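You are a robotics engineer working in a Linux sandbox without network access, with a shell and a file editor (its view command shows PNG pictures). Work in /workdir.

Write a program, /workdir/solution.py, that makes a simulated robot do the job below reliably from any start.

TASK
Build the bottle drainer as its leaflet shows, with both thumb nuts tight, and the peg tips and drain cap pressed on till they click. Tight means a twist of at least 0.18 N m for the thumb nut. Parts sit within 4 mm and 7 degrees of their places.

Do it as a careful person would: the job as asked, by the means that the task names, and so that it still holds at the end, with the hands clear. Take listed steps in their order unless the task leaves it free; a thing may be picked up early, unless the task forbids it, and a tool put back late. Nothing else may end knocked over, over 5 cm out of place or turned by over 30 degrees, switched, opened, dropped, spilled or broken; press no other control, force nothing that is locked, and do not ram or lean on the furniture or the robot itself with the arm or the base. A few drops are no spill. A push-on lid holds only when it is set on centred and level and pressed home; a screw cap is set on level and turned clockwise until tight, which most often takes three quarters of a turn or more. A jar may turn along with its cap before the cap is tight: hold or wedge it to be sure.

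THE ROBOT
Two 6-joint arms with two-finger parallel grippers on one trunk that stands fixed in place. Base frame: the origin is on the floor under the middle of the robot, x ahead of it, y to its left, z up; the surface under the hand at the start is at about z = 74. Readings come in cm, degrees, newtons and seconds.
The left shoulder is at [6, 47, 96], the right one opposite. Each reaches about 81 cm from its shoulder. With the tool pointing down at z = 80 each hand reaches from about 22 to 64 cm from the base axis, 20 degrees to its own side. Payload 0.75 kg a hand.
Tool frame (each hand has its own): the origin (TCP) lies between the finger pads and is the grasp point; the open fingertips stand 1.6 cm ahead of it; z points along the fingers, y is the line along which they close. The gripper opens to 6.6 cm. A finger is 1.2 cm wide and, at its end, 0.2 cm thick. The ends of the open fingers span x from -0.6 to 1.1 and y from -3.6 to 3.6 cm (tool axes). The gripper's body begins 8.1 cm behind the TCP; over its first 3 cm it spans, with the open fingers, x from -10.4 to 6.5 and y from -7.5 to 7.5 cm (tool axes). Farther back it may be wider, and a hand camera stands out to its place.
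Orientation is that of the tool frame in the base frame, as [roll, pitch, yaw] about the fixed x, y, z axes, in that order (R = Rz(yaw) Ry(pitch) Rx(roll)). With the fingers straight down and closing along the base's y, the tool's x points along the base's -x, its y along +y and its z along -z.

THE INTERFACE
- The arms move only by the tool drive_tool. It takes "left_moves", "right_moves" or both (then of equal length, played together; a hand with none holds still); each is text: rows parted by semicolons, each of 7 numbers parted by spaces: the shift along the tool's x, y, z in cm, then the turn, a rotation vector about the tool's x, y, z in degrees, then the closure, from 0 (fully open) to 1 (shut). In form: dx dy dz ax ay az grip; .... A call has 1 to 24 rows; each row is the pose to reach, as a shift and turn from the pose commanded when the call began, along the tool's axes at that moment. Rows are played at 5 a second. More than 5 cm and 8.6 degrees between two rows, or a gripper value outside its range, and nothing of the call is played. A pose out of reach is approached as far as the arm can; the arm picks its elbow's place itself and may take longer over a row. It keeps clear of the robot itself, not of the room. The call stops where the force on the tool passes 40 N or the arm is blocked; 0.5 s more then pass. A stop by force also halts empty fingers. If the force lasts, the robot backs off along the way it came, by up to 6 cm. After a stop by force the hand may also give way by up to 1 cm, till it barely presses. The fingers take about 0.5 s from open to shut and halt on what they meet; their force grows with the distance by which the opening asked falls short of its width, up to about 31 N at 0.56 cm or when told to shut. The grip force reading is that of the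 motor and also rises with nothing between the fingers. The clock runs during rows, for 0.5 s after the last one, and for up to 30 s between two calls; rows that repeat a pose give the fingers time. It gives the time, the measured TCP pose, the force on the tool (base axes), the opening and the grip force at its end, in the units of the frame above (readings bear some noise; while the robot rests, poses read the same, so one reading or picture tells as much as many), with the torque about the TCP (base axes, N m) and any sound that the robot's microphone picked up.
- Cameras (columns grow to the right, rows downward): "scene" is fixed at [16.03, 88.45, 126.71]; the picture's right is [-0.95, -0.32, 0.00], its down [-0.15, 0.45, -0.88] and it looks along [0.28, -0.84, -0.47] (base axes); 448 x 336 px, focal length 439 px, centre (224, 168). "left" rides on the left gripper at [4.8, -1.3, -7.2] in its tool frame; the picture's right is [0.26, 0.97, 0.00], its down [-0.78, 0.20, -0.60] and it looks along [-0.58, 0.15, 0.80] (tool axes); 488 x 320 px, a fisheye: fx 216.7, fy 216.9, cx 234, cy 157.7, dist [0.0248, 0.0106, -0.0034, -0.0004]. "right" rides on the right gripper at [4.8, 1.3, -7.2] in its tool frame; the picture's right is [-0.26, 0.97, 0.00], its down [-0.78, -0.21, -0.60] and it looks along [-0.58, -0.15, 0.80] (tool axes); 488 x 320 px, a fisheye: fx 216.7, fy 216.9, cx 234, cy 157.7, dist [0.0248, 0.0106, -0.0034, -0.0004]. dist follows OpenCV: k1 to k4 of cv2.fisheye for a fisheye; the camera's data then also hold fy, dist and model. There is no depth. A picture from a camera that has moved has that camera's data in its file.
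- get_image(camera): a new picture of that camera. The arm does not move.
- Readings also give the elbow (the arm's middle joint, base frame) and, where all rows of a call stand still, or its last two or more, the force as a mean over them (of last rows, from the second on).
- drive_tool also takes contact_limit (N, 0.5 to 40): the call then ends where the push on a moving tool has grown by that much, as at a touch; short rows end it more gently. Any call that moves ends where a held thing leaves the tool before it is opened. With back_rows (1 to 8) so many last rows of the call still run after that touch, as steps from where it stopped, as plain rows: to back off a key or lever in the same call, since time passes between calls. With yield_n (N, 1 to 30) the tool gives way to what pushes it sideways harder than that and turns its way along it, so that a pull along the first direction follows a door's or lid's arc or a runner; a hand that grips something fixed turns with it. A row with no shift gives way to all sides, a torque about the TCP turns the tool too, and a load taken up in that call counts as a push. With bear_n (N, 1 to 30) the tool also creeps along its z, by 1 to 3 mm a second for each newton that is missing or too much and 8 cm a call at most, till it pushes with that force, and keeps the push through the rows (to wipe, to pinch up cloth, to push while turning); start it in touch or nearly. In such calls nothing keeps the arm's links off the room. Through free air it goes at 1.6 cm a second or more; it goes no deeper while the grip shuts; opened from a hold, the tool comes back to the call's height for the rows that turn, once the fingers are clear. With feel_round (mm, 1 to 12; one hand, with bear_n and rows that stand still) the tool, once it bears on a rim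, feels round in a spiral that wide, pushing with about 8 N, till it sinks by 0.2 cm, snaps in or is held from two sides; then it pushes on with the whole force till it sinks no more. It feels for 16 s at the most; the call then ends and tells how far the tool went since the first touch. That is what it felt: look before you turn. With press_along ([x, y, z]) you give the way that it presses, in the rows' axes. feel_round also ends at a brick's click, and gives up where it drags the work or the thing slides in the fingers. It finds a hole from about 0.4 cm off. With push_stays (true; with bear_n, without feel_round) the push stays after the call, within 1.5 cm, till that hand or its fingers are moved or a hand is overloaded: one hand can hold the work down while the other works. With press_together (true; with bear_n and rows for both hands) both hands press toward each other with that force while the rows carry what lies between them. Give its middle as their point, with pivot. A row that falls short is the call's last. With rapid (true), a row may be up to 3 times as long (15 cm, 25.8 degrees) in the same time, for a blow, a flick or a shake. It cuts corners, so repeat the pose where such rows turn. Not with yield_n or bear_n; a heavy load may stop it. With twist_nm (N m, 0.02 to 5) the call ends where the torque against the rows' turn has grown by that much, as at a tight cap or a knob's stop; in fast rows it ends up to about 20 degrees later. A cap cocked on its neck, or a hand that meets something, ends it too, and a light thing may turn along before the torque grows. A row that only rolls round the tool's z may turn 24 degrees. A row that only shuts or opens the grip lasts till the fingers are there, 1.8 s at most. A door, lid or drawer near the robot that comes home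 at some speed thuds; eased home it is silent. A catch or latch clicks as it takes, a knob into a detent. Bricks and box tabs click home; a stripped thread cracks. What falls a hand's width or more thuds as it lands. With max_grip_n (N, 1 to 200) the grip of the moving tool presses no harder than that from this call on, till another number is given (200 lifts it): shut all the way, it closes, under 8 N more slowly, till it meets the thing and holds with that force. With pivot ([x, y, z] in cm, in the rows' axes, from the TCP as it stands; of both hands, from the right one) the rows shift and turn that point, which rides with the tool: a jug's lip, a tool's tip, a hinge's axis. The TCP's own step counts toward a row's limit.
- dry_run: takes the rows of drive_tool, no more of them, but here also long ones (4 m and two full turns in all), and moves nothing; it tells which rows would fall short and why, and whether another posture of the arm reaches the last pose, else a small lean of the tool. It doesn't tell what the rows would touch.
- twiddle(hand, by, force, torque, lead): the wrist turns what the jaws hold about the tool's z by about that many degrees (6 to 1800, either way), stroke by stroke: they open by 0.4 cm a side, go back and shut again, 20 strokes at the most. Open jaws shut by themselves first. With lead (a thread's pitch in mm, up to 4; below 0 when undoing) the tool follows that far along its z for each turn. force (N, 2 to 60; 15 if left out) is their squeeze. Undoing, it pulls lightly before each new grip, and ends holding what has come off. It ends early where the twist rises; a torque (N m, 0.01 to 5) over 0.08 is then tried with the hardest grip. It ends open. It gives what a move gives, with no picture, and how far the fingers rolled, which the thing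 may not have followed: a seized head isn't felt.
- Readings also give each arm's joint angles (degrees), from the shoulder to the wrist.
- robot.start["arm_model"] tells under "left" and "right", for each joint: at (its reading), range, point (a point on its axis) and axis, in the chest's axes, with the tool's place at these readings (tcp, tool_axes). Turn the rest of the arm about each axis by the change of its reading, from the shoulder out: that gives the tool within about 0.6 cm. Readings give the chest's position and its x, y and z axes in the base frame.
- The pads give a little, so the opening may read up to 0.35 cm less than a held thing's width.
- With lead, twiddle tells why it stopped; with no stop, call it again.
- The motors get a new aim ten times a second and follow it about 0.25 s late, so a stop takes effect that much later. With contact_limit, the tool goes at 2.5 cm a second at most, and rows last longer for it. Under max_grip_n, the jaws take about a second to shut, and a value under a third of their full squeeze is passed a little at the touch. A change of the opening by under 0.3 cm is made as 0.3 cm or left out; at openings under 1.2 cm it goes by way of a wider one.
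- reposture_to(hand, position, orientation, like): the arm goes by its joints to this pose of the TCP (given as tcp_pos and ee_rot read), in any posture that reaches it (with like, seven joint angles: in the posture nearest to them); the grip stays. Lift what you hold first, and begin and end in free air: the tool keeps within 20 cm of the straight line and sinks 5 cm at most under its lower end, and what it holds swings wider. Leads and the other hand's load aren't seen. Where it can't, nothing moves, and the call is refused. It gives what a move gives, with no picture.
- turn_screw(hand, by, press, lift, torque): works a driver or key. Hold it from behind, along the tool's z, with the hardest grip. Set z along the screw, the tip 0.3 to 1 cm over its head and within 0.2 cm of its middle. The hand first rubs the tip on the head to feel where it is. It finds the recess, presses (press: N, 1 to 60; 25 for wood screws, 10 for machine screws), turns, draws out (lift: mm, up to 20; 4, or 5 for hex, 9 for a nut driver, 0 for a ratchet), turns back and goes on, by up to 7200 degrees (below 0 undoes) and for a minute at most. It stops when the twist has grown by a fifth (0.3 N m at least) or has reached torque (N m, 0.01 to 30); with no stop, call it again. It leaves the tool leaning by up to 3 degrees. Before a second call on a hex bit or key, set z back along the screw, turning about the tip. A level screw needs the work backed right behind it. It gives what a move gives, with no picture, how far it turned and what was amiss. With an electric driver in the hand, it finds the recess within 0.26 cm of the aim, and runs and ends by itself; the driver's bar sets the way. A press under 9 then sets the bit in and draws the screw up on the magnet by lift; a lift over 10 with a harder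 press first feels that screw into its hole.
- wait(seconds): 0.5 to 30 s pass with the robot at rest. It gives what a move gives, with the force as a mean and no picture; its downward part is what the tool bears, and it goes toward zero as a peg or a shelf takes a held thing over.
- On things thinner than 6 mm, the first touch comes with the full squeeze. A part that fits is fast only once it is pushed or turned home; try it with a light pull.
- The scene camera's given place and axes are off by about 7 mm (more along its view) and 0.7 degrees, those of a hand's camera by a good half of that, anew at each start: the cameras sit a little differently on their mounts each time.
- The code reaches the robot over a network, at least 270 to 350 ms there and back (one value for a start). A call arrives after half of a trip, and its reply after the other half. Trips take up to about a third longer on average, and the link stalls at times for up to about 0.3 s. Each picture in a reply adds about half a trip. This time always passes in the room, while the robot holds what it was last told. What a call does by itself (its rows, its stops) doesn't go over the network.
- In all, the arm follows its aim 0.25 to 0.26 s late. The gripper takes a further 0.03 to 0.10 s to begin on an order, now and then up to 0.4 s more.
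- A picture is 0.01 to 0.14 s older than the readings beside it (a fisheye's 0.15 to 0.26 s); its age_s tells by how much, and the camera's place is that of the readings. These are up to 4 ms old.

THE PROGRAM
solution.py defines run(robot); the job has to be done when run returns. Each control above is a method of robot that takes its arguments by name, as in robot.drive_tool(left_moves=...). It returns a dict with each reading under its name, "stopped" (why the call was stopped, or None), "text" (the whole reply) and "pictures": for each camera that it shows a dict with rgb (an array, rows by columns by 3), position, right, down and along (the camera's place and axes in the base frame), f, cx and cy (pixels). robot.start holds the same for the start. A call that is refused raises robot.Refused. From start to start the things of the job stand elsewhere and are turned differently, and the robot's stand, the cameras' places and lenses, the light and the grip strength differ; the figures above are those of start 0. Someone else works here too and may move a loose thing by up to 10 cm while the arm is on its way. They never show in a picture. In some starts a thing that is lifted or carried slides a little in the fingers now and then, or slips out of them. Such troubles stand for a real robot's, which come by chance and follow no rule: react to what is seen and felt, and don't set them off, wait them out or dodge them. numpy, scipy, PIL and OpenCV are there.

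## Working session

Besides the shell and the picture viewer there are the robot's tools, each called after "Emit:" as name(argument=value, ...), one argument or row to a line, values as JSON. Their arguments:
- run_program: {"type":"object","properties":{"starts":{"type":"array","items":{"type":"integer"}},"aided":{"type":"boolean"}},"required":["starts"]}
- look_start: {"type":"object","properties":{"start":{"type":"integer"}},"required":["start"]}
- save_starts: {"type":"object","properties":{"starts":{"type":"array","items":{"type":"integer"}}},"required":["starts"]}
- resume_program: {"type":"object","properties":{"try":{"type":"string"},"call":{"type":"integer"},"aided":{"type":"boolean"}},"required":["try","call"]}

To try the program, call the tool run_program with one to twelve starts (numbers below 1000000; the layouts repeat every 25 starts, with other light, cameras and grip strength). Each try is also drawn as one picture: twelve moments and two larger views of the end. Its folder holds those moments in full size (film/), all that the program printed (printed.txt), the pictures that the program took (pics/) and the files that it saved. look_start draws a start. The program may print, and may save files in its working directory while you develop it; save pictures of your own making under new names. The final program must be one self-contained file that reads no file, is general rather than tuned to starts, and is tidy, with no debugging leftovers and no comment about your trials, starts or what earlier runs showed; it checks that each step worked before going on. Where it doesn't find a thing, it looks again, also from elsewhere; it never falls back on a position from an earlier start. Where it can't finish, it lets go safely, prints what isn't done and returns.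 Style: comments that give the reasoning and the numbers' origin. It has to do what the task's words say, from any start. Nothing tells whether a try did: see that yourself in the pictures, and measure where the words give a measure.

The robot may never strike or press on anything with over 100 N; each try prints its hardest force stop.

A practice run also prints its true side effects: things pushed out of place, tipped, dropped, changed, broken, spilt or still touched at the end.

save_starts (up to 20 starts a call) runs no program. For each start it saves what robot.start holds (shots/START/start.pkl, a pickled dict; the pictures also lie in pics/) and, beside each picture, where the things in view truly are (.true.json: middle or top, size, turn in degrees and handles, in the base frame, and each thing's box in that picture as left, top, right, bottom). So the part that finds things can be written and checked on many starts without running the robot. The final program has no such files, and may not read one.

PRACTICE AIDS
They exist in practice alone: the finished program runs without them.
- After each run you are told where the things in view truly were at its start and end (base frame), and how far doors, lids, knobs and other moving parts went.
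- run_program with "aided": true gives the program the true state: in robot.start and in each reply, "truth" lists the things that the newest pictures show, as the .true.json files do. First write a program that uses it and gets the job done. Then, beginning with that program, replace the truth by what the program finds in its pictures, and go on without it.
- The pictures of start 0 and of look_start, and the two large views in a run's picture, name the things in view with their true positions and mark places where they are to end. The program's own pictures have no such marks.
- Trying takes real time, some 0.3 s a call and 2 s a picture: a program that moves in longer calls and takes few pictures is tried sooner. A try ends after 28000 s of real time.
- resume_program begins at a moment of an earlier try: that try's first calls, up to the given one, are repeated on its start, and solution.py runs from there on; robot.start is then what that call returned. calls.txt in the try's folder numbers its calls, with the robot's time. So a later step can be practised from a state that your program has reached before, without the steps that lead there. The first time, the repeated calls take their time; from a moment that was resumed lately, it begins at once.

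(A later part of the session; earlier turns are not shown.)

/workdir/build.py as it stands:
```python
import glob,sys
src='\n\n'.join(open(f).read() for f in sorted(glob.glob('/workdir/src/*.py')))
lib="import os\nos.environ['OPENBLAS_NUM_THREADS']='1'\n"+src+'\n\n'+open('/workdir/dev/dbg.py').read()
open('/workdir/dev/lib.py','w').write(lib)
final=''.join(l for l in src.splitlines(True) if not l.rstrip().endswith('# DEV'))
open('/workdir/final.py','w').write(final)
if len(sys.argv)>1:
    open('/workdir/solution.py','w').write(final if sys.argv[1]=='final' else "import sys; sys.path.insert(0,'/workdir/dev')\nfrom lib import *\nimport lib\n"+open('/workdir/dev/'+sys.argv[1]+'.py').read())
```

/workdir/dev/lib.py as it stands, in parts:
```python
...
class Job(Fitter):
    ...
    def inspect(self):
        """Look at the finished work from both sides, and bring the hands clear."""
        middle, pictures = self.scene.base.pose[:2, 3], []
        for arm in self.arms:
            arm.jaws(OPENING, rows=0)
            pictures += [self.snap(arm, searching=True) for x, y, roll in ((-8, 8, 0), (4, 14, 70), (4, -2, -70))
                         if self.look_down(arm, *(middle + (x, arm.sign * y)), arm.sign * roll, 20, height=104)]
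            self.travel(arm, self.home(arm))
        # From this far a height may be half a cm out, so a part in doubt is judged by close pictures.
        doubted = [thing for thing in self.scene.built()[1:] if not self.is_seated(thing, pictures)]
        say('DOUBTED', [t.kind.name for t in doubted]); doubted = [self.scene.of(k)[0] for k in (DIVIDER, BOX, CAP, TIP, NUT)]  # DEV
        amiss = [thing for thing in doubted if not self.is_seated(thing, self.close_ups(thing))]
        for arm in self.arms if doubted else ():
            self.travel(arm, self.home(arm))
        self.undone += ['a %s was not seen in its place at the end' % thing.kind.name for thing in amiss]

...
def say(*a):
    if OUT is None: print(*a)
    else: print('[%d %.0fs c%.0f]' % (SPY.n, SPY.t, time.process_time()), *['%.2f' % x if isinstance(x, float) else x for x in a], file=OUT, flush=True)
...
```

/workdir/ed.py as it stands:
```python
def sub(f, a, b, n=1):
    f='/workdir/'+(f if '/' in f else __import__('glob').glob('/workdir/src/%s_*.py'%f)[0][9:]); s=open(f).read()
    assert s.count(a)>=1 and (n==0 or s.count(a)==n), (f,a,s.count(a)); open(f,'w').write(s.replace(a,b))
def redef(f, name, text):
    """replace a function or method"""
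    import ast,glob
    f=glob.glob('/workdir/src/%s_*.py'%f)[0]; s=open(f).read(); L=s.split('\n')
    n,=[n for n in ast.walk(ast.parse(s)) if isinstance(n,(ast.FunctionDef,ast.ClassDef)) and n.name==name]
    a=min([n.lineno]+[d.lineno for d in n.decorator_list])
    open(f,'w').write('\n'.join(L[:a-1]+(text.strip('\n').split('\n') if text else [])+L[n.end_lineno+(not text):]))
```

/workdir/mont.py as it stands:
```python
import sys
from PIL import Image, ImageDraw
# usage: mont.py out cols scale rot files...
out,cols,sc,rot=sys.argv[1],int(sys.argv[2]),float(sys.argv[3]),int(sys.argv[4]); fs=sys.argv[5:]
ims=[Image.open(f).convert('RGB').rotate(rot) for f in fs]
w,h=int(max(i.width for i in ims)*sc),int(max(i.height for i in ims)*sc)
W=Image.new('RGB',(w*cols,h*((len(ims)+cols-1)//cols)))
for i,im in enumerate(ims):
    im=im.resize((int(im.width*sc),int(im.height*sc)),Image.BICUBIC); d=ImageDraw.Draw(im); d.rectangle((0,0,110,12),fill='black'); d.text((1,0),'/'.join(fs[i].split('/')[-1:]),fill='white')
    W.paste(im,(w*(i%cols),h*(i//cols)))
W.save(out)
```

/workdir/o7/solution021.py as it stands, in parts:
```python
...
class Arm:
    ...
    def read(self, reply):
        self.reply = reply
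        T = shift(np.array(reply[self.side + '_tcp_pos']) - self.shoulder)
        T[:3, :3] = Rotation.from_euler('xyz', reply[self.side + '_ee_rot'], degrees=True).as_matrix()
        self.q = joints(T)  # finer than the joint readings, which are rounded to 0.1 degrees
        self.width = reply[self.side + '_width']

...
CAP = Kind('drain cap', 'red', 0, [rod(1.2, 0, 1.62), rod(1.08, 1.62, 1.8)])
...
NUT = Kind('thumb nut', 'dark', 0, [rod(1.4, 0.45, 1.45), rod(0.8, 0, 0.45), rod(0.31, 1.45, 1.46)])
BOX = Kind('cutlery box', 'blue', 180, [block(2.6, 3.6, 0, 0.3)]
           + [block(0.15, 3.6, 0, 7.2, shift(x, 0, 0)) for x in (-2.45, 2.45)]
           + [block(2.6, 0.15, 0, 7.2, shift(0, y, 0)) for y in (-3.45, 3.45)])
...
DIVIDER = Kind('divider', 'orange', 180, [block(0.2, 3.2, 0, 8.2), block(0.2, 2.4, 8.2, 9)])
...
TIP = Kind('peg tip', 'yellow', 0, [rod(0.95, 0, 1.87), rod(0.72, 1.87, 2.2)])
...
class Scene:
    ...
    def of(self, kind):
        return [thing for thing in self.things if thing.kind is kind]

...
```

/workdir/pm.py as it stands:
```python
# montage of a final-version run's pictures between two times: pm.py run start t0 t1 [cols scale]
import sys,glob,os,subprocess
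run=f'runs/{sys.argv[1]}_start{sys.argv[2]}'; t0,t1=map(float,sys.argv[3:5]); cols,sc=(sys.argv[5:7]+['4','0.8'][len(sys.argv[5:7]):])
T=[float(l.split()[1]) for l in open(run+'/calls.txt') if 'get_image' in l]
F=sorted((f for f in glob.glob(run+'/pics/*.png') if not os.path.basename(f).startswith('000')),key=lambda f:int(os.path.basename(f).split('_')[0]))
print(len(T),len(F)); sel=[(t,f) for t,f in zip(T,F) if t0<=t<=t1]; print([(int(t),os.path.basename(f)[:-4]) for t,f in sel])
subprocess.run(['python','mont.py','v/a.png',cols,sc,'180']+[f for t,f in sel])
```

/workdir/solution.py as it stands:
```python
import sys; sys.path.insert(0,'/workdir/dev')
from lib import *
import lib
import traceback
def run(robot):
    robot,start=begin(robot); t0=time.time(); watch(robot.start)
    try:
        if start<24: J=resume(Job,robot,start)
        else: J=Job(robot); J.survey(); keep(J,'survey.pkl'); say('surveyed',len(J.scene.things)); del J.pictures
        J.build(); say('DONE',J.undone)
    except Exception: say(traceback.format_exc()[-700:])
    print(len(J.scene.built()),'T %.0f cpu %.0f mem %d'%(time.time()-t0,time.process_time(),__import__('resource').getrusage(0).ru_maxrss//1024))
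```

Emit:
run_program(
  starts=[137,140,134],
  aided=true,
)

```text
start 137: the program ran to its end; ended at 2921 s after 1235 calls; force stops 0; side effects: none; picture: runs/022_start137/film.png
truly, at the start (base frame, cm): drainer base middle [59.2, 13.5, 76.2], turned -92.0 degrees; saucer hoop middle [62.5, 47.7, 78.9], turned 13.0 degrees; bottle peg middle [54.9, -15.6, 80.8], turned -64.0 degrees; saucer hoop middle [63.5, 43.6, 78.9], turned 13.0 degrees; bottle peg middle [57.6, -21.0, 80.8], turned -64.0 degrees; saucer hoop middle [64.4, 39.5, 78.9], turned 13.0 degrees; bottle peg middle [60.3, -13.0, 80.8], turned -64.0 degrees; saucer hoop middle [65.6, 34.4, 78.9], turned 13.0 degrees; bottle peg middle [63.0, -18.3, 80.8], turned -64.0 degrees; square post middle [65.7, -10.3, 82.9], turned -64.0 degrees; square post middle [68.3, -15.7, 82.9], turned -64.0 degrees; cross bar middle [36.9, 15.7, 74.5], turned -98.0 degrees; cutlery box middle [40.7, 37.8, 77.6], turned -18.0 degrees; cutlery divider middle [41.5, 47.5, 79.0], turned -79.0 degrees; peg tip middle [48.6, 39.2, 75.1], turned -172.0 degrees; peg tip middle [45.1, 22.4, 75.1], turned -135.0 degrees
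truly, at the end (base frame, cm): drainer base middle [52.2, 12.9, 76.2], turned -88.0 degrees; saucer hoop middle [49.6, 15.8, 79.5], turned 2.0 degrees; bottle peg middle [52.7, 11.7, 81.4], turned -10.0 degrees; saucer hoop middle [49.5, 19.4, 79.5], turned 2.0 degrees; bottle peg middle [53.0, 6.7, 81.4], turned 3.0 degrees; saucer hoop middle [49.3, 22.7, 79.5], turned 2.0 degrees; bottle peg middle [46.3, 11.5, 81.4], turned 3.0 degrees; saucer hoop middle [49.2, 26.0, 79.5], turned 2.0 degrees; bottle peg middle [46.5, 6.5, 81.4], turned -14.0 degrees; square post middle [59.2, 25.2, 83.5], turned 89.0 degrees; square post middle [60.1, 1.2, 83.5], turned -1.0 degrees; cross bar middle [59.5, 13.2, 90.5], turned -88.0 degrees; cutlery box middle [52.1, 0.6, 78.6], turned -88.0 degrees; cutlery divider middle [52.1, 0.6, 79.9], turned 92.0 degrees; peg tip middle [46.3, 11.5, 87.9], turned 85.0 degrees; peg tip middle [46.5, 6.5, 87.9], turned -133.0 degrees
Trying again: the thumb nut is not where it was
21 T 4664 cpu 78 mem 226

start 140: the program ran to its end; ended at 2240 s after 1017 calls; force stops 0; side effects: none; picture: runs/022_start140/film.png
truly, at the start (base frame, cm): drainer base middle [48.5, 4.5, 76.2], turned -90.0 degrees; saucer hoop middle [58.0, 39.5, 78.9], turned 2.0 degrees; bottle peg middle [52.2, -21.1, 80.8], turned -93.0 degrees; saucer hoop middle [58.1, 35.3, 78.9], turned 2.0 degrees; bottle peg middle [51.9, -27.1, 80.8], turned -93.0 degrees; saucer hoop middle [58.2, 31.1, 78.9], turned 2.0 degrees; bottle peg middle [58.2, -21.4, 80.8], turned -93.0 degrees; saucer hoop middle [58.4, 25.8, 78.9], turned 2.0 degrees; bottle peg middle [57.9, -27.4, 80.8], turned -93.0 degrees; square post middle [64.2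, -21.7, 82.9], turned -93.0 degrees; square post middle [63.9, -27.7, 82.9], turned -93.0 degrees; cross bar middle [27.1, 3.5, 74.5], turned -96.0 degrees; cutlery box middle [29.8, 22.2, 77.6], turned 86.0 degrees; cutlery divider middle [42.0, 30.1, 79.0], turned -106.0 degrees; peg tip middle [36.7, 38.2, 75.1], turned -10.0 degrees; peg tip middle [41.0, -18.8, 75.1], turned 56.0 degrees
truly, at the end (base frame, cm): drainer base middle [42.9, 3.3, 76.2], turned -91.0 degrees; saucer hoop middle [40.5, 10.0, 79.5], turned -1.0 degrees; bottle peg middle [36.9, 2.2, 81.4], turned -43.0 degrees; saucer hoop middle [40.5, 13.2, 79.5], turned -1.0 degrees; bottle peg middle [43.3, 2.1, 81.4], turned -95.0 degrees; saucer hoop middle [40.6, 16.7, 79.5], turned -1.0 degrees; bottle peg middle [36.8, -2.8, 81.4], turned -33.0 degrees; saucer hoop middle [40.4, 6.5, 79.5], turned -1.0 degrees; bottle peg middle [43.3, -2.9, 81.4], turned -119.0 degrees; square post middle [50.4, 15.2, 83.5], turned -3.0 degrees; square post middle [50.0, -8.8, 83.5], turned -94.0 degrees; cross bar middle [50.2, 3.2, 90.5], turned -91.0 degrees; cutlery box middle [42.1, -8.8, 78.6], turned 89.0 degrees; cutlery divider middle [42.1, -8.8, 79.9], turned 89.0 degrees; peg tip middle [43.3, 2.1, 87.9], turned -164.0 degrees; peg tip middle [43.3, -2.9, 87.9], turned -61.0 degrees
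21 T 3745 cpu 79 mem 221

start 134: the program ran to its end; ended at 2302 s after 1030 calls; force stops 0; side effects: none; picture: runs/022_start134/film.png
truly, at the start (base frame, cm): drainer base middle [48.3, -0.7, 76.2], turned -89.0 degrees; saucer hoop middle [58.0, 35.4, 78.9], turned -2.0 degrees; bottle peg middle [43.6, -23.4, 80.8], turned -110.0 degrees; saucer hoop middle [57.8, 31.2, 78.9], turned -2.0 degrees; bottle peg middle [41.6, -29.1, 80.8], turned -110.0 degrees; saucer hoop middle [57.7, 27.0, 78.9], turned -2.0 degrees; bottle peg middle [49.3, -25.4, 80.8], turned -110.0 degrees; saucer hoop middle [57.4, 21.7, 78.9], turned -2.0 degrees; bottle peg middle [47.3, -31.1, 80.8], turned -110.0 degrees; square post middle [54.9, -27.5, 82.9], turned -110.0 degrees; square post middle [52.9, -33.1, 82.9], turned -110.0 degrees; cross bar middle [28.2, -6.4, 74.5], turned 99.0 degrees; cutlery box middle [39.4, 22.8, 77.6], turned -39.0 degrees; cutlery divider middle [44.2, 33.0, 79.0], turned -72.0 degrees; peg tip middle [31.8, 11.5, 75.1], turned -8.0 degrees; peg tip middle [29.6, 21.1, 75.1], turned -169.0 degrees
truly, at the end (base frame, cm): drainer base middle [43.9, -0.6, 76.2], turned -90.0 degrees; saucer hoop middle [41.4, 2.6, 79.5], turned 0.0 degrees; bottle peg middle [37.8, -1.8, 81.4], turned -44.0 degrees; saucer hoop middle [41.4, 5.8, 79.5], turned 0.0 degrees; bottle peg middle [44.4, -6.8, 81.4], turned -90.0 degrees; saucer hoop middle [41.3, 9.2, 79.5], turned 0.0 degrees; bottle peg middle [37.9, -6.8, 81.4], turned 56.0 degrees; saucer hoop middle [41.3, 12.6, 79.5], turned 0.0 degrees; bottle peg middle [44.4, -1.8, 81.4], turned 166.0 degrees; square post middle [51.2, 11.4, 83.5], turned -3.0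 degrees; square post middle [51.3, -12.6, 83.5], turned -93.0 degrees; cross bar middle [51.3, -0.6, 90.5], turned 90.0 degrees; cutlery box middle [43.4, -12.7, 78.6], turned -90.0 degrees; cutlery divider middle [43.4, -12.7, 79.9], turned 90.0 degrees; peg tip middle [44.4, -6.8, 87.9], turned 169.0 degrees; peg tip middle [37.9, -6.8, 87.9], turned 71.0 degrees
21 T 3773 cpu 88 mem 291
```

```bash
cd /workdir; for f in runs/022_start*/out.txt; do echo $f; grep -A8 DOUBTED $f | cut -c1-150; done; cat > /tmp/p.py <<'E'
from ed import *
sub('l',"""        say('DOUBTED', [t.kind.name for t in doubted]); doubted = [self.scene.of(k)[0] for k in (DIVIDER, BOX, CAP, TIP, NUT)]  # DEV
""","")
E
PYTHONPATH=. python /tmp/p.py && python build.py final && python lint.py; diff o7/solution021.py solution.py; awk 'length>120' solution.py | wc -l; python -c "import ast;ast.parse(open('solution.py').read())"; timeout 200 python t3.py "[77]" | cut -c1-250
```

```text
runs/022_start134/out.txt
[1007 2246s c86] DOUBTED []
[1011 2259s c87] #119 done divider base [70, 78] share 0.47 [-0.05 -0.05 -0.24] true (array([-0.07, -0.04,  0.05]), 0)
[1015 2265s c87] #120 done cutlery box base [0, 70] share 0.59 [-0.06  0.04 -0.12] true (array([-0.07, -0.05, -0.  ]), 0)
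[1019 2272s c87] #121 done drain cap base [0, 72] share 0.72 [-0.   -0.04  0.18] true None
[1024 2283s c88] #122 done peg tip base [67, 0] share 0.78 [ 0.02 -0.03 -0.01] true None
[1028 2291s c88] #123 done thumb nut base [73, 0] share 0.85 [ 0.03  0.04 -0.09] true None
[1030 2302s c88] DONE []
runs/022_start137/out.txt
[1213 2878s c76] DOUBTED ['divider']
[1217 2889s c76] #151 done divider base [72, 74] share 0.61 [ 0.02  0.06 -0.24] true (array([ 0.12, -0.07,  0.05]), 0)
[1221 2894s c77] #152 done cutlery box base [71, 59] share 0.54 [ 0.04 -0.03 -0.14] true (array([ 0.12, -0.07, -0.  ]), 0)
[1225 2900s c77] #153 done drain cap base [74, 61] share 0.73 [0.01 0.02 0.14] true None
[1229 2907s c77] #154 done peg tip base [71, 69] share 0.78 [-0.01  0.02  0.01] true (array([-0.02,  0.04,  0.  ]), 1)
[1233 2913s c78] #155 done thumb nut base [63, 73] share 0.74 [-0.01  0.03 -0.03] true None
[1235 2921s c78] DONE []
runs/022_start140/out.txt
[995 2196s c77] DOUBTED ['divider']
[999 2208s c77] #113 done divider base [71, 79] share 0.37 [0.03 0.   0.24] true (array([-0.05, -0.06,  0.05]), 0)
[1003 2214s c78] #114 done cutlery box base [72, 75] share 0.68 [-0.02 -0.02 -0.11] true (array([-0.05, -0.06, -0.  ]), 0)
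[1007 2220s c78] #115 done drain cap base [75, 72] share 0.65 [-0.    0.01  0.16] true None
[1011 2226s c79] #116 done peg tip base [68, 66] share 0.71 [-0.01 -0.05 -0.05] true None
[1015 2232s c79] #117 done thumb nut base [0, 0] share 0.76 [ 0.   -0.   -0.06] true None
[1017 2240s c79] DONE []
unused def run
undefined set()
2125a2126,2132
>     def close_ups(self, thing, earlier=()):
>         """The earlier pictures and, from other sides, a close one of a part by each hand."""
>         points, pictures = apply(thing.pose, np.outer((0.5, 1), thing.kind.height * EZ)), list(earlier)
>         for arm in self.arms:
>             pictures.append(self.observe(arm, points, pictures, but=[thing]))
>         return pictures
> 
2129,2135c2136,2138
<         if not self.is_seated(thing, pictures):
<             points = apply(thing.pose, np.outer((0.5, 1), thing.kind.height * EZ))
<             for arm in self.arms:
<                 pictures.append(self.observe(arm, points, pictures, but=[thing]))
<             if not self.is_seated(thing, pictures):
<                 thing.place = None
<                 raise Failed('the %s does not sit in its place' % thing.kind.name)
---
>         if not (self.is_seated(thing, pictures) or self.is_seated(thing, self.close_ups(thing, pictures))):
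>             thing.place = None
>             raise Failed('the %s does not sit in its place' % thing.kind.name)
2380,2381c2383,2388
<         self.undone += ['a %s was not seen in its place at the end' % thing.kind.name
<                         for thing in self.scene.built()[1:] if not self.is_seated(thing, pictures)]
---
>         # From this far a height may be half a cm out, so a part in doubt is judged by close pictures.
>         doubted = [thing for thing in self.scene.built()[1:] if not self.is_seated(thing, pictures)]
>         amiss = [thing for thing in doubted if not self.is_seated(thing, self.close_ups(thing))]
>         for arm in self.arms if doubted else ():
>             self.travel(arm, self.home(arm))
>         self.undone += ['a %s was not seen in its place at the end' % thing.kind.name for thing in amiss]
0
77: [58  8] -89 |tip R20_ L5_ L5_ |BL15_[50  7] |cap R0 |pos R45 >L55 R40 |bar L40 |nut L15 rl148/25 R5_ R35 rr96/45 |box L45 |div L55 |hoo L10 L16 L18 L29 |peg R35 R30 R25 R15 |tip L25 L15 L15 R25 33s
mem 200
```

Emit:
run_program(
  starts=[146,147,148,150,151,152,153,154,155,156,157,158],
)

```text
start 146: the program ran to its end; ended at 2779 s after 1140 calls; force stops 0; side effects: none; picture: runs/023_start146/film.png
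truly, at the start (base frame, cm): drainer base middle [62.1, -7.3, 76.2], turned -95.0 degrees; saucer hoop middle [63.1, 27.5, 78.9], turned 15.0 degrees; bottle peg middle [55.9, -33.7, 80.8], turned -84.0 degrees; saucer hoop middle [64.2, 23.4, 78.9], turned 15.0 degrees; bottle peg middle [56.5, -39.7, 80.8], turned -84.0 degrees; saucer hoop middle [65.2, 19.4, 78.9], turned 15.0 degrees; bottle peg middle [61.8, -33.1, 80.8], turned -84.0 degrees; saucer hoop middle [66.6, 14.3, 78.9], turned 15.0 degrees; bottle peg middle [62.5, -39.1, 80.8], turned -84.0 degrees; square post middle [67.8, -32.5, 82.9], turned -84.0 degrees; square post middle [68.4, -38.4, 82.9], turned -84.0 degrees; cross bar middle [35.0, -2.1, 74.5], turned 97.0 degrees; cutlery box middle [43.2, 14.7, 77.6], turned -157.0 degrees; cutlery divider middle [51.4, 27.6, 79.0], turned -88.0 degrees; peg tip middle [51.7, 19.2, 75.1], turned 155.0 degrees; peg tip middle [38.5, 26.3, 75.1], turned 106.0 degrees
truly, at the end (base frame, cm): drainer base middle [51.2, -7.1, 76.2], turned -93.0 degrees; saucer hoop middle [48.8, -4.0, 79.5], turned -3.0 degrees; bottle peg middle [51.6, -8.3, 81.4], turned 7.0 degrees; saucer hoop middle [49.0, 0.0, 79.5], turned -3.0 degrees; bottle peg middle [51.4, -13.3, 81.4], turned 6.0 degrees; saucer hoop middle [49.2, 3.4, 79.5], turned -3.0 degrees; bottle peg middle [44.9, -13.0, 81.4], turned -16.0 degrees; saucer hoop middle [49.3, 6.4, 79.5], turned -3.0 degrees; bottle peg middle [45.1, -8.0, 81.4], turned -124.0 degrees; square post middle [59.1, 4.5, 83.5], turned 85.0 degrees; square post middle [57.9, -19.4, 83.5], turned -96.0 degrees; cross bar middle [58.6, -7.5, 90.5], turned 87.0 degrees; cutlery box middle [50.0, -19.1, 78.6], turned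 87.0 degrees; cutlery divider middle [50.1, -19.1, 79.9], turned 87.0 degrees; peg tip middle [44.8, -13.0, 87.9], turned 76.0 degrees; peg tip middle [45.1, -8.0, 87.9], turned 12.0 degrees
Trying again: the thumb nut is not where it was
The bottle drainer is built.

start 147: the program ran to its end; ended at 2578 s after 1069 calls; force stops 0; side effects: none; picture: runs/023_start147/film.png
truly, at the start (base frame, cm): drainer base middle [48.5, 9.5, 76.2], turned -90.0 degrees; saucer hoop middle [53.1, 43.4, 78.9], turned -2.0 degrees; bottle peg middle [46.9, -13.7, 80.8], turned -80.0 degrees; saucer hoop middle [53.0, 39.2, 78.9], turned -2.0 degrees; bottle peg middle [47.9, -19.7, 80.8], turned -80.0 degrees; saucer hoop middle [52.8, 35.0, 78.9], turned -2.0 degrees; bottle peg middle [52.8, -12.7, 80.8], turned -80.0 degrees; saucer hoop middle [52.6, 29.7, 78.9], turned -2.0 degrees; bottle peg middle [53.8, -18.6, 80.8], turned -80.0 degrees; square post middle [58.7, -11.7, 82.9], turned -80.0 degrees; square post middle [59.7, -17.6, 82.9], turned -80.0 degrees; cross bar middle [29.4, 6.9, 74.5], turned -113.0 degrees; cutlery box middle [31.6, 28.4, 77.6], turned -96.0 degrees; cutlery divider middle [30.0, 41.9, 79.0], turned -91.0 degrees; peg tip middle [39.7, 38.2, 75.1], turned 119.0 degrees; peg tip middle [41.9, 32.5, 75.1], turned 52.0 degrees
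truly, at the end (base frame, cm): drainer base middle [48.5, 9.5, 76.2], turned -90.0 degrees; saucer hoop middle [46.0, 13.1, 79.5], turned 0.0 degrees; bottle peg middle [49.0, 8.3, 81.4], turned -14.0 degrees; saucer hoop middle [46.0, 16.5, 79.5], turned 0.0 degrees; bottle peg middle [42.4, 8.4, 81.4], turned 0.0 degrees; saucer hoop middle [46.0, 19.9, 79.5], turned 0.0 degrees; bottle peg middle [42.4, 3.3, 81.4], turned -61.0 degrees; saucer hoop middle [46.0, 22.7, 79.5], turned 0.0 degrees; bottle peg middle [48.9, 3.3, 81.4], turned -104.0 degrees; square post middle [55.9, 21.5, 83.5], turned 87.0 degrees; square post middle [55.8, -2.5, 83.5], turned -94.0 degrees; cross bar middle [55.8, 9.6, 90.5], turned -90.0 degrees; cutlery box middle [48.0, -2.8, 78.6], turned 90.0 degrees; cutlery divider middle [48.0, -2.8, 79.9], turned 90.0 degrees; peg tip middle [42.4, 3.4, 87.9], turned -31.0 degrees; peg tip middle [48.9, 8.3, 87.9], turned 142.0 degrees
Trying again: the cross bar is not where it was
The bottle drainer is built.

start 148: the program ran to its end; ended at 3007 s after 1228 calls; force stops 0; side effects: none; picture: runs/023_start148/film.png
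truly, at the start (base frame, cm): drainer base middle [53.5, -5.5, 76.2], turned -90.0 degrees; saucer hoop middle [53.8, 28.5, 78.9], turned -3.0 degrees; bottle peg middle [48.5, -28.3, 80.8], turned -92.0 degrees; saucer hoop middle [53.6, 24.3, 78.9], turned -3.0 degrees; bottle peg middle [48.3, -34.3, 80.8], turned -92.0 degrees; saucer hoop middle [53.4, 20.1, 78.9], turned -3.0 degrees; bottle peg middle [54.5, -28.5, 80.8], turned -92.0 degrees; saucer hoop middle [53.1, 14.9, 78.9], turned -3.0 degrees; bottle peg middle [54.3, -34.5, 80.8], turned -92.0 degrees; square post middle [60.5, -28.7, 82.9], turned -92.0 degrees; square post middle [60.3, -34.7, 82.9], turned -92.0 degrees; cross bar middle [34.4, -3.2, 74.5], turned -98.0 degrees; cutlery box middle [33.2, 23.8, 77.6], turned 23.0 degrees; cutlery divider middle [41.8, 21.3, 79.0], turned -80.0 degrees; peg tip middle [66.3, 11.3, 75.1], turned 89.0 degrees; peg tip middle [40.6, 14.2, 75.1], turned 162.0 degrees
truly, at the end (base frame, cm): drainer base middle [50.5, -6.1, 76.2], turned -89.0 degrees; saucer hoop middle [47.9, 0.2, 79.5], turned 1.0 degrees; bottle peg middle [51.1, -7.3, 81.4], turned -13.0 degrees; saucer hoop middle [47.8, 3.6, 79.5], turned 1.0 degrees; bottle peg middle [51.2, -12.3, 81.4], turned -44.0 degrees; saucer hoop middle [47.8, 7.0, 79.5], turned 1.0 degrees; bottle peg middle [44.7, -12.5, 81.4], turned -31.0 degrees; saucer hoop middle [47.9, -3.2, 79.5], turned 1.0 degrees; bottle peg middle [44.6, -7.4, 81.4], turned -135.0 degrees; square post middle [57.6, 6.0, 83.5], turned 0.0 degrees; square post middle [58.2, -17.9, 83.5], turned -92.0 degrees; cross bar middle [58.0, -5.9, 90.5], turned -89.0 degrees; cutlery box middle [50.3, -18.3, 78.6], turned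 -88.0 degrees; cutlery divider middle [50.2, -18.2, 79.9], turned 92.0 degrees; peg tip middle [44.6, -7.4, 87.9], turned 91.0 degrees; peg tip middle [51.1, -7.3, 87.9], turned 104.0 degrees
Trying again: the square post did not enter its seat
Trying again: the thumb nut is not where it was
The bottle drainer is built.

start 150: the program ran to its end; ended at 2062 s after 980 calls; force stops 0; side effects: none; picture: runs/023_start150/film.png
truly, at the start (base frame, cm): drainer base middle [49.4, 7.3, 76.2], turned 95.0 degrees; saucer hoop middle [56.3, 44.9, 78.9], turned 0.0 degrees; bottle peg middle [46.4, -16.2, 80.8], turned -90.0 degrees; saucer hoop middle [56.4, 40.7, 78.9], turned 0.0 degrees; bottle peg middle [46.3, -22.2, 80.8], turned -90.0 degrees; saucer hoop middle [56.4, 36.5, 78.9], turned 0.0 degrees; bottle peg middle [52.4, -16.2, 80.8], turned -90.0 degrees; saucer hoop middle [56.4, 31.2, 78.9], turned 0.0 degrees; bottle peg middle [52.3, -22.2, 80.8], turned -90.0 degrees; square post middle [58.4, -16.3, 82.9], turned -90.0 degrees; square post middle [58.3, -22.3, 82.9], turned -90.0 degrees; cross bar middle [26.3, -0.7, 74.5], turned 105.0 degrees; cutlery box middle [35.3, 33.7, 77.6], turned 103.0 degrees; cutlery divider middle [34.7, 43.2, 79.0], turned -104.0 degrees; peg tip middle [31.9, 26.2, 75.1], turned 131.0 degrees; peg tip middle [35.4, 13.7, 75.1], turned 157.0 degrees
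truly, at the end (base frame, cm): drainer base middle [42.7, 6.2, 76.2], turned 94.0 degrees; saucer hoop middle [45.6, -0.6, 79.5], turned 4.0 degrees; bottle peg middle [48.6, 7.8, 81.4], turned -108.0 degrees; saucer hoop middle [45.4, 3.3, 79.5], turned 4.0 degrees; bottle peg middle [48.3, 12.7, 81.4], turned -29.0 degrees; saucer hoop middle [45.8, -3.6, 79.5], turned -176.0 degrees; bottle peg middle [41.8, 12.4, 81.4], turned 2.0 degrees; saucer hoop middle [46.0, -6.9, 79.5], turned 4.0 degrees; bottle peg middle [42.1, 7.4, 81.4], turned 2.0 degrees; square post middle [34.5, 17.8, 83.5], turned 2.0 degrees; square post middle [36.1, -6.3, 83.5], turned 1.0 degrees; cross bar middle [35.3, 5.8, 90.5], turned 94.0 degrees; cutlery box middle [42.4, 18.4, 78.6], turned -86.0 degrees; cutlery divider middle [42.4, 18.5, 79.9], turned 94.0 degrees; peg tip middle [48.6, 7.8, 87.9], turned -135.0 degrees; peg tip middle [42.1, 7.4, 87.9], turned 48.0 degrees
The bottle drainer is built.

start 151: the program ran to its end; ended at 2673 s after 1114 calls; force stops 0; side effects: none; picture: runs/023_start151/film.png
truly, at the start (base frame, cm): drainer base middle [56.9, 7.3, 76.2], turned -88.0 degrees; saucer hoop middle [61.4, 40.9, 78.9], turned -1.0 degrees; bottle peg middle [50.8, -14.4, 80.8], turned -85.0 degrees; saucer hoop middle [61.3, 36.7, 78.9], turned -1.0 degrees; bottle peg middle [51.3, -20.3, 80.8], turned -85.0 degrees; saucer hoop middle [61.2, 32.5, 78.9], turned -1.0 degrees; bottle peg middle [56.8, -13.9, 80.8], turned -85.0 degrees; saucer hoop middle [61.1, 27.2, 78.9], turned -1.0 degrees; bottle peg middle [57.3, -19.8, 80.8], turned -85.0 degrees; square post middle [62.8, -13.3, 82.9], turned -85.0 degrees; square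 post middle [63.3, -19.3, 82.9], turned -85.0 degrees; cross bar middle [33.7, 14.5, 74.5], turned -97.0 degrees; cutlery box middle [31.8, 35.7, 77.6], turned -57.0 degrees; cutlery divider middle [42.5, 30.1, 79.0], turned -114.0 degrees; peg tip middle [34.2, -4.6, 75.1], turned 95.0 degrees; peg tip middle [49.2, 28.6, 75.1], turned -131.0 degrees
truly, at the end (base frame, cm): drainer base middle [49.2, 7.0, 76.2], turned -91.0 degrees; saucer hoop middle [46.7, 10.0, 79.5], turned -1.0 degrees; bottle peg middle [49.7, 5.7, 81.4], turned -11.0 degrees; saucer hoop middle [46.8, 14.0, 79.5], turned -1.0 degrees; bottle peg middle [49.6, 0.7, 81.4], turned -32.0 degrees; saucer hoop middle [46.8, 17.0, 79.5], turned -1.0 degrees; bottle peg middle [43.1, 0.9, 81.4], turned -79.0 degrees; saucer hoop middle [46.8, 20.5, 79.5], turned -1.0 degrees; bottle peg middle [43.1, 5.9, 81.4], turned -87.0 degrees; square post middle [56.7, 18.9, 83.5], turned 86.0 degrees; square post middle [56.4, -5.1, 83.5], turned -95.0 degrees; cross bar middle [56.6, 6.8, 90.5], turned -91.0 degrees; cutlery box middle [48.4, -5.1, 78.6], turned 89.0 degrees; cutlery divider middle [48.5, -5.1, 79.9], turned -91.0 degrees; peg tip middle [49.6, 0.7, 87.9], turned 93.0 degrees; peg tip middle [49.7, 5.7, 87.9], turned -12.0 degrees
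The bottle drainer is built.

start 152: the program ran to its end; ended at 3032 s after 1216 calls; force stops 0; side effects: none; picture: runs/023_start152/film.png
truly, at the start (base frame, cm): drainer base middle [58.6, 7.7, 76.2], turned -90.0 degrees; saucer hoop middle [63.6, 42.4, 78.9], turned 24.0 degrees; bottle peg middle [47.9, -14.0, 80.8], turned -88.0 degrees; saucer hoop middle [65.3, 38.6, 78.9], turned 24.0 degrees; bottle peg middle [48.1, -20.0, 80.8], turned -88.0 degrees; saucer hoop middle [67.0, 34.8, 78.9], turned 24.0 degrees; bottle peg middle [53.9, -13.8, 80.8], turned -88.0 degrees; saucer hoop middle [69.2, 30.0, 78.9], turned 24.0 degrees; bottle peg middle [54.1, -19.8, 80.8], turned -88.0 degrees; square post middle [59.9, -13.6, 82.9], turned -88.0 degrees; square post middle [60.1, -19.6, 82.9], turned -88.0 degrees; cross bar middle [37.3, 13.1, 74.5], turned -90.0 degrees; cutlery box middle [47.1, 32.8, 77.6], turned 175.0 degrees; cutlery divider middle [48.6, 42.1, 79.0], turned -112.0 degrees; peg tip middle [44.0, 19.1, 75.1], turned 126.0 degrees; peg tip middle [43.8, 5.0, 75.1], turned -43.0 degrees
truly, at the end (base frame, cm): drainer base middle [51.8, 7.6, 76.2], turned -93.0 degrees; saucer hoop middle [49.4, 10.7, 79.5], turned -3.0 degrees; bottle peg middle [52.2, 6.4, 81.4], turned -35.0 degrees; saucer hoop middle [49.6, 14.1, 79.5], turned -3.0 degrees; bottle peg middle [45.7, 6.7, 81.4], turned -2.0 degrees; saucer hoop middle [49.7, 17.5, 79.5], turned -3.0 degrees; bottle peg middle [45.5, 1.6, 81.4], turned -62.0 degrees; saucer hoop middle [49.9, 20.9, 79.5], turned -3.0 degrees; bottle peg middle [52.0, 1.3, 81.4], turned -124.0 degrees; square post middle [59.7, 19.2, 83.5], turned 84.0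 degrees; square post middle [58.6, -4.8, 83.5], turned -97.0 degrees; cross bar middle [59.1, 7.3, 90.5], turned -92.0 degrees; cutlery box middle [50.6, -4.6, 78.6], turned 87.0 degrees; cutlery divider middle [50.5, -4.6, 79.9], turned -93.0 degrees; peg tip middle [52.0, 1.4, 87.9], turned 19.0 degrees; peg tip middle [45.7, 6.7, 87.9], turned 165.0 degrees
Trying again: the divider does not sit in its place
Trying again: the peg tip is not where it was
The bottle drainer is built.

start 153: the program ran to its end; ended at 1030 s after 411 calls; force stops 0; side effects: none; picture: runs/023_start153/film.png
truly, at the start (base frame, cm): drainer base middle [63.2, -6.3, 76.2], turned -85.0 degrees; saucer hoop middle [61.8, 28.2, 78.9], turned 19.0 degrees; bottle peg middle [47.7, -31.6, 80.8], turned -78.0 degrees; saucer hoop middle [63.2, 24.3, 78.9], turned 19.0 degrees; bottle peg middle [49.0, -37.5, 80.8], turned -78.0 degrees; saucer hoop middle [64.5, 20.3, 78.9], turned 19.0 degrees; bottle peg middle [53.6, -30.3, 80.8], turned -78.0 degrees; saucer hoop middle [66.3, 15.3, 78.9], turned 19.0 degrees; bottle peg middle [54.9, -36.2, 80.8], turned -78.0 degrees; square post middle [59.4, -29.1, 82.9], turned -78.0 degrees; square post middle [60.7, -34.9, 82.9], turned -78.0 degrees; cross bar middle [37.0, 2.1, 74.5], turned -84.0 degrees; cutlery box middle [46.8, 17.3, 77.6], turned 36.0 degrees; cutlery divider middle [44.1, 26.7, 79.0], turned -90.0 degrees; peg tip middle [38.1, 19.0, 75.1], turned -118.0 degrees; peg tip middle [37.2, -22.8, 75.1], turned 60.0 degrees
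truly, at the end (base frame, cm): drainer base middle [52.2, -8.7, 76.2], turned -93.0 degrees; saucer hoop middle [61.8, 28.2, 78.9], turned 19.0 degrees; bottle peg middle [47.5, -31.6, 80.8], turned -78.0 degrees; saucer hoop middle [63.2, 24.3, 78.9], turned 19.0 degrees; bottle peg middle [48.8, -37.5, 80.8], turned -78.0 degrees; saucer hoop middle [64.5, 20.3, 78.9], turned 19.0 degrees; bottle peg middle [53.4, -30.4, 80.8], turned -78.0 degrees; saucer hoop middle [66.3, 15.3, 78.9], turned 19.0 degrees; bottle peg middle [54.7, -36.3, 80.8], turned -78.0 degrees; square post middle [60.2, 2.9, 83.5], turned -3.0 degrees; square post middle [58.9, -21.1, 83.5], turned -93.0 degrees; cross bar middle [37.8, 2.7, 74.5], turned -85.0 degrees; cutlery box middle [46.8, 17.3, 77.6], turned 36.0 degrees; cutlery divider middle [44.1, 26.7, 79.0], turned -90.0 degrees; peg tip middle [38.1, 19.0, 75.1], turned -118.0 degrees; peg tip middle [37.2, -22.8, 75.1], turned 60.0 degrees
Trying again: the cross bar has shifted too far in the fingers
Trying again: no hand can take the cross bar there
Trying again: the cross bar was not gripped
Trying again: the cross bar was not gripped
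Trying again: the cross bar was not gripped
Giving up: the cross bar was not gripped
Trying again: the cross bar was not gripped
Trying again: the cross bar was not gripped
Trying again: the cross bar was not gripped
Trying again: the cross bar was not gripped
Trying again: the cross bar was not gripped
Giving up: the left arm was stopped: stopped in row 5 (left hand): the held thing left the tool; the commanded pose is now the measured one
Not done: the hands could not be freed, so all from the cross bar on is left undone

start 154: the program ran to its end; ended at 2845 s after 1152 calls; force stops 0; side effects: none; picture: runs/023_start154/film.png
truly, at the start (base frame, cm): drainer base middle [58.6, 5.8, 76.2], turned -91.0 degrees; saucer hoop middle [60.8, 39.4, 78.9], turned 5.0 degrees; bottle peg middle [51.7, -17.4, 80.8], turned -94.0 degrees; saucer hoop middle [61.1, 35.2, 78.9], turned 5.0 degrees; bottle peg middle [51.4, -23.4, 80.8], turned -94.0 degrees; saucer hoop middle [61.5, 31.0, 78.9], turned 5.0 degrees; bottle peg middle [57.7, -17.8, 80.8], turned -94.0 degrees; saucer hoop middle [61.9, 25.8, 78.9], turned 5.0 degrees; bottle peg middle [57.3, -23.8, 80.8], turned -94.0 degrees; square post middle [63.7, -18.2, 82.9], turned -94.0 degrees; square post middle [63.3, -24.2, 82.9], turned -94.0 degrees; cross bar middle [35.0, 0.4, 74.5], turned -93.0 degrees; cutlery box middle [42.2, 28.2, 77.6], turned -88.0 degrees; cutlery divider middle [49.4, 36.4, 79.0], turned -72.0 degrees; peg tip middle [34.2, 29.4, 75.1], turned -90.0 degrees; peg tip middle [51.2, 29.1, 75.1], turned -34.0 degrees
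truly, at the end (base frame, cm): drainer base middle [49.9, 3.7, 76.2], turned -93.0 degrees; saucer hoop middle [47.5, 6.8, 79.5], turned -3.0 degrees; bottle peg middle [50.1, -2.5, 81.4], turned -48.0 degrees; saucer hoop middle [47.8, 10.7, 79.5], turned -3.0 degrees; bottle peg middle [50.4, 2.5, 81.4], turned -124.0 degrees; saucer hoop middle [47.9, 14.0, 79.5], turned -3.0 degrees; bottle peg middle [43.6, -2.2, 81.4], turned -64.0 degrees; saucer hoop middle [48.0, 17.5, 79.5], turned -3.0 degrees; bottle peg middle [43.8, 2.8, 81.4], turned -92.0 degrees; square post middle [56.8, -8.6, 83.5], turned -95.0 degrees; square post middle [57.9, 15.4, 83.5], turned 85.0 degrees; cross bar middle [57.2, 3.4, 90.5], turned -93.0 degrees; cutlery box middle [48.9, -8.4, 78.6], turned 87.0 degrees; cutlery divider middle [49.0, -8.4, 79.9], turned 87.0 degrees; peg tip middle [50.4, 2.5, 87.9], turned 147.0 degrees; peg tip middle [43.8, 2.8, 87.9], turned -20.0 degrees
The bottle drainer is built.

start 155: the program ran to its end; ended at 2734 s after 1163 calls; force stops 0; side effects: none; picture: runs/023_start155/film.png
truly, at the start (base frame, cm): drainer base middle [58.4, 5.4, 76.2], turned -95.0 degrees; saucer hoop middle [55.7, 39.9, 78.9], turned -4.0 degrees; bottle peg middle [54.2, -18.1, 80.8], turned -114.0 degrees; saucer hoop middle [55.5, 35.7, 78.9], turned -4.0 degrees; bottle peg middle [51.7, -23.6, 80.8], turned -114.0 degrees; saucer hoop middle [55.2, 31.5, 78.9], turned -4.0 degrees; bottle peg middle [59.7, -20.6, 80.8], turned -114.0 degrees; saucer hoop middle [54.8, 26.2, 78.9], turned -4.0 degrees; bottle peg middle [57.2, -26.0, 80.8], turned -114.0 degrees; square post middle [65.1, -23.0, 82.9], turned -114.0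 degrees; square post middle [62.7, -28.5, 82.9], turned -114.0 degrees; cross bar middle [32.5, 4.5, 74.5], turned -90.0 degrees; cutlery box middle [33.1, 36.7, 77.6], turned 53.0 degrees; cutlery divider middle [43.7, 30.7, 79.0], turned -105.0 degrees; peg tip middle [43.8, 16.9, 75.1], turned 4.0 degrees; peg tip middle [40.3, 20.7, 75.1], turned 162.0 degrees
truly, at the end (base frame, cm): drainer base middle [48.0, 4.8, 76.2], turned -88.0 degrees; saucer hoop middle [45.3, 7.7, 79.5], turned 2.0 degrees; bottle peg middle [42.0, 3.4, 81.4], turned -59.0 degrees; saucer hoop middle [45.2, 11.1, 79.5], turned 2.0 degrees; bottle peg middle [48.5, 3.6, 81.4], turned -43.0 degrees; saucer hoop middle [45.0, 14.5, 79.5], turned 2.0 degrees; bottle peg middle [42.2, -1.6, 81.4], turned -57.0 degrees; saucer hoop middle [45.0, 17.9, 79.5], turned 2.0 degrees; bottle peg middle [48.7, -1.3, 81.4], turned -142.0 degrees; square post middle [55.8, -6.9, 83.5], turned -90.0 degrees; square post middle [54.9, 17.1, 83.5], turned 89.0 degrees; cross bar middle [55.4, 5.1, 90.5], turned -88.0 degrees; cutlery box middle [48.0, -7.3, 78.6], turned 92.0 degrees; cutlery divider middle [47.9, -7.3, 79.9], turned 92.0 degrees; peg tip middle [48.5, 3.6, 87.9], turned 21.0 degrees; peg tip middle [42.0, 3.4, 87.9], turned -135.0 degrees
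The bottle drainer is built.

start 156: the program ran to its end; ended at 4076 s after 1633 calls; force stops 0; side effects: none; picture: runs/023_start156/film.png
truly, at the start (base frame, cm): drainer base middle [49.3, 13.8, 76.2], turned -89.0 degrees; saucer hoop middle [57.9, 49.6, 78.9], turned 3.0 degrees; bottle peg middle [44.2, -10.4, 80.8], turned -88.0 degrees; saucer hoop middle [58.1, 45.4, 78.9], turned 3.0 degrees; bottle peg middle [44.4, -16.4, 80.8], turned -88.0 degrees; saucer hoop middle [58.4, 41.2, 78.9], turned 3.0 degrees; bottle peg middle [50.2, -10.1, 80.8], turned -88.0 degrees; saucer hoop middle [58.6, 35.9, 78.9], turned 3.0 degrees; bottle peg middle [50.4, -16.1, 80.8], turned -88.0 degrees; square post middle [56.2, -9.9, 82.9], turned -88.0 degrees; square post middle [56.4, -15.9, 82.9], turned -88.0 degrees; cross bar middle [25.3, 9.5, 74.5], turned -87.0 degrees; cutlery box middle [38.3, 37.3, 77.6], turned -71.0 degrees; cutlery divider middle [39.0, 47.4, 79.0], turned -107.0 degrees; peg tip middle [27.4, 47.5, 75.1], turned -139.0 degrees; peg tip middle [29.0, 38.5, 75.1], turned 0.0 degrees
truly, at the end (base frame, cm): drainer base middle [40.2, 12.2, 76.2], turned -82.0 degrees; saucer hoop middle [36.7, 18.3, 79.5], turned 8.0 degrees; bottle peg middle [40.9, 11.1, 81.4], turned -6.0 degrees; saucer hoop middle [36.2, 21.6, 79.5], turned 8.0 degrees; bottle peg middle [41.6, 6.1, 81.4], turned -23.0 degrees; saucer hoop middle [53.1, 31.8, 75.4], turned 16.0 degrees; bottle peg middle [35.1, 5.1, 81.4], turned -39.0 degrees; saucer hoop middle [37.2, 15.4, 79.5], turned 8.0 degrees; bottle peg middle [34.4, 10.1, 81.4], turned -101.0 degrees; square post middle [45.7, 25.1, 83.5], turned 98.0 degrees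; square post middle [49.2, 1.4, 83.5], turned -84.0 degrees; cross bar middle [47.4, 13.2, 90.5], turned 98.0 degrees; cutlery box middle [41.4, -0.1, 78.6], turned -82.0 degrees; cutlery divider middle [41.4, -0.1, 79.9], turned -82.0 degrees; peg tip middle [34.4, 10.1, 87.9], turned -35.0 degrees; peg tip middle [35.1, 5.1, 87.9], turned -172.0 degrees
Trying again: the left arm was stopped: stopped in row 8 (left hand): the held thing left the tool; the commanded pose is now the measured one
Trying again: no saucer hoop was found
Trying again: no saucer hoop was found
Trying again: no saucer hoop was found
Trying again: no saucer hoop was found
Giving up: no saucer hoop was found
Trying again: no saucer hoop was found
Trying again: no saucer hoop was found
Trying again: no saucer hoop was found
Trying again: no saucer hoop was found
Trying again: no saucer hoop was found
Giving up: no saucer hoop was found
Not done: a saucer hoop is not fitted

start 157: the program ran to its end; ended at 2658 s after 1101 calls; force stops 0; side effects: none; picture: runs/023_start157/film.png
truly, at the start (base frame, cm): drainer base middle [50.3, 3.4, 76.2], turned -97.0 degrees; saucer hoop middle [54.7, 40.0, 78.9], turned 1.0 degrees; bottle peg middle [54.6, -21.7, 80.8], turned -86.0 degrees; saucer hoop middle [54.7, 35.8, 78.9], turned 1.0 degrees; bottle peg middle [55.0, -27.7, 80.8], turned -86.0 degrees; saucer hoop middle [54.8, 31.6, 78.9], turned 1.0 degrees; bottle peg middle [60.6, -21.3, 80.8], turned -86.0 degrees; saucer hoop middle [54.9, 26.3, 78.9], turned 1.0 degrees; bottle peg middle [61.0, -27.3, 80.8], turned -86.0 degrees; square post middle [66.6, -20.9, 82.9], turned -86.0 degrees; square post middle [67.0, -26.9, 82.9], turned -86.0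 degrees; cross bar middle [33.6, 8.9, 74.5], turned -88.0 degrees; cutlery box middle [33.3, 32.2, 77.6], turned -108.0 degrees; cutlery divider middle [44.2, 30.9, 79.0], turned -88.0 degrees; peg tip middle [28.0, 15.4, 75.1], turned 99.0 degrees; peg tip middle [29.3, 21.6, 75.1], turned -68.0 degrees
truly, at the end (base frame, cm): drainer base middle [49.2, 3.7, 76.2], turned -99.0 degrees; saucer hoop middle [47.9, 11.0, 79.5], turned -9.0 degrees; bottle peg middle [49.6, 2.4, 81.4], turned -43.0 degrees; saucer hoop middle [48.4, 14.4, 79.5], turned -9.0 degrees; bottle peg middle [43.1, 3.5, 81.4], turned -24.0 degrees; saucer hoop middle [49.0, 17.8, 79.5], turned -9.0 degrees; bottle peg middle [42.4, -1.5, 81.4], turned -41.0 degrees; saucer hoop middle [47.3, 7.7, 79.5], turned -9.0 degrees; bottle peg middle [48.8, -2.5, 81.4], turned -112.0 degrees; square post middle [58.4, 14.4, 83.5], turned 78.0 degrees; square post middle [54.7, -9.2, 83.5], turned -12.0 degrees; cross bar middle [56.6, 2.6, 90.5], turned -99.0 degrees; cutlery box middle [46.8, -8.1, 78.6], turned -99.0 degrees; cutlery divider middle [46.8, -8.1, 79.9], turned -99.0 degrees; peg tip middle [48.8, -2.5, 87.9], turned 179.0 degrees; peg tip middle [49.6, 2.4, 87.9], turned -169.0 degrees
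The bottle drainer is built.

start 158: the program ran to its end; ended at 2215 s after 1030 calls; force stops 0; side effects: none; picture: runs/023_start158/film.png
truly, at the start (base frame, cm): drainer base middle [57.8, 3.6, 76.2], turned 98.0 degrees; saucer hoop middle [56.8, 40.4, 78.9], turned -1.0 degrees; bottle peg middle [52.8, -18.9, 80.8], turned -107.0 degrees; saucer hoop middle [56.7, 36.2, 78.9], turned -1.0 degrees; bottle peg middle [51.1, -24.7, 80.8], turned -107.0 degrees; saucer hoop middle [56.7, 32.0, 78.9], turned -1.0 degrees; bottle peg middle [58.5, -20.7, 80.8], turned -107.0 degrees; saucer hoop middle [56.6, 26.7, 78.9], turned -1.0 degrees; bottle peg middle [56.8, -26.4, 80.8], turned -107.0 degrees; square post middle [64.3, -22.4, 82.9], turned -107.0 degrees; square post middle [62.6, -28.1, 82.9], turned -107.0 degrees; cross bar middle [29.6, 9.4, 74.5], turned -91.0 degrees; cutlery box middle [39.9, 26.9, 77.6], turned -86.0 degrees; cutlery divider middle [38.3, 38.6, 79.0], turned -97.0 degrees; peg tip middle [40.0, 20.4, 75.1], turned 140.0 degrees; peg tip middle [40.4, -5.0, 75.1], turned -163.0 degrees
truly, at the end (base frame, cm): drainer base middle [46.4, 2.6, 76.2], turned 95.0 degrees; saucer hoop middle [49.1, -0.2, 79.5], turned -175.0 degrees; bottle peg middle [52.3, 4.4, 81.4], turned -40.0 degrees; saucer hoop middle [49.5, -3.8, 79.5], turned -174.0 degrees; bottle peg middle [51.8, 9.3, 81.4], turned -133.0 degrees; saucer hoop middle [49.8, -7.5, 79.5], turned -175.0 degrees; bottle peg middle [45.3, 8.7, 81.4], turned -8.0 degrees; saucer hoop middle [50.1, -10.3, 79.5], turned 5.0 degrees; bottle peg middle [45.8, 3.7, 81.4], turned -5.0 degrees; square post middle [40.2, -10.1, 83.5],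 turned 4.0 degrees; square post middle [37.9, 13.9, 83.5], turned 3.0 degrees; cross bar middle [39.0, 1.8, 90.5], turned 96.0 degrees; cutlery box middle [45.8, 14.7, 78.6], turned 95.0 degrees; cutlery divider middle [45.8, 14.7, 79.9], turned 95.0 degrees; peg tip middle [45.3, 8.7, 87.9], turned 161.0 degrees; peg tip middle [45.8, 3.7, 87.9], turned 20.0 degrees
Trying again: the divider does not sit in its place
The bottle drainer is built.
```

```bash
cd /workdir && cp solution.py o7/solution023.py && python pm.py 023 153 690 1030 6 0.55
```

```text
94 94
[(691, '331_left'), (721, '343_left'), (754, '356_left'), (787, '369_left'), (822, '383_left'), (851, '395_left'), (855, '397_left'), (860, '399_left'), (881, '407_left'), (915, '420_left'), (949, '433_left'), (983, '446_left'), (1017, '460_left')]
```

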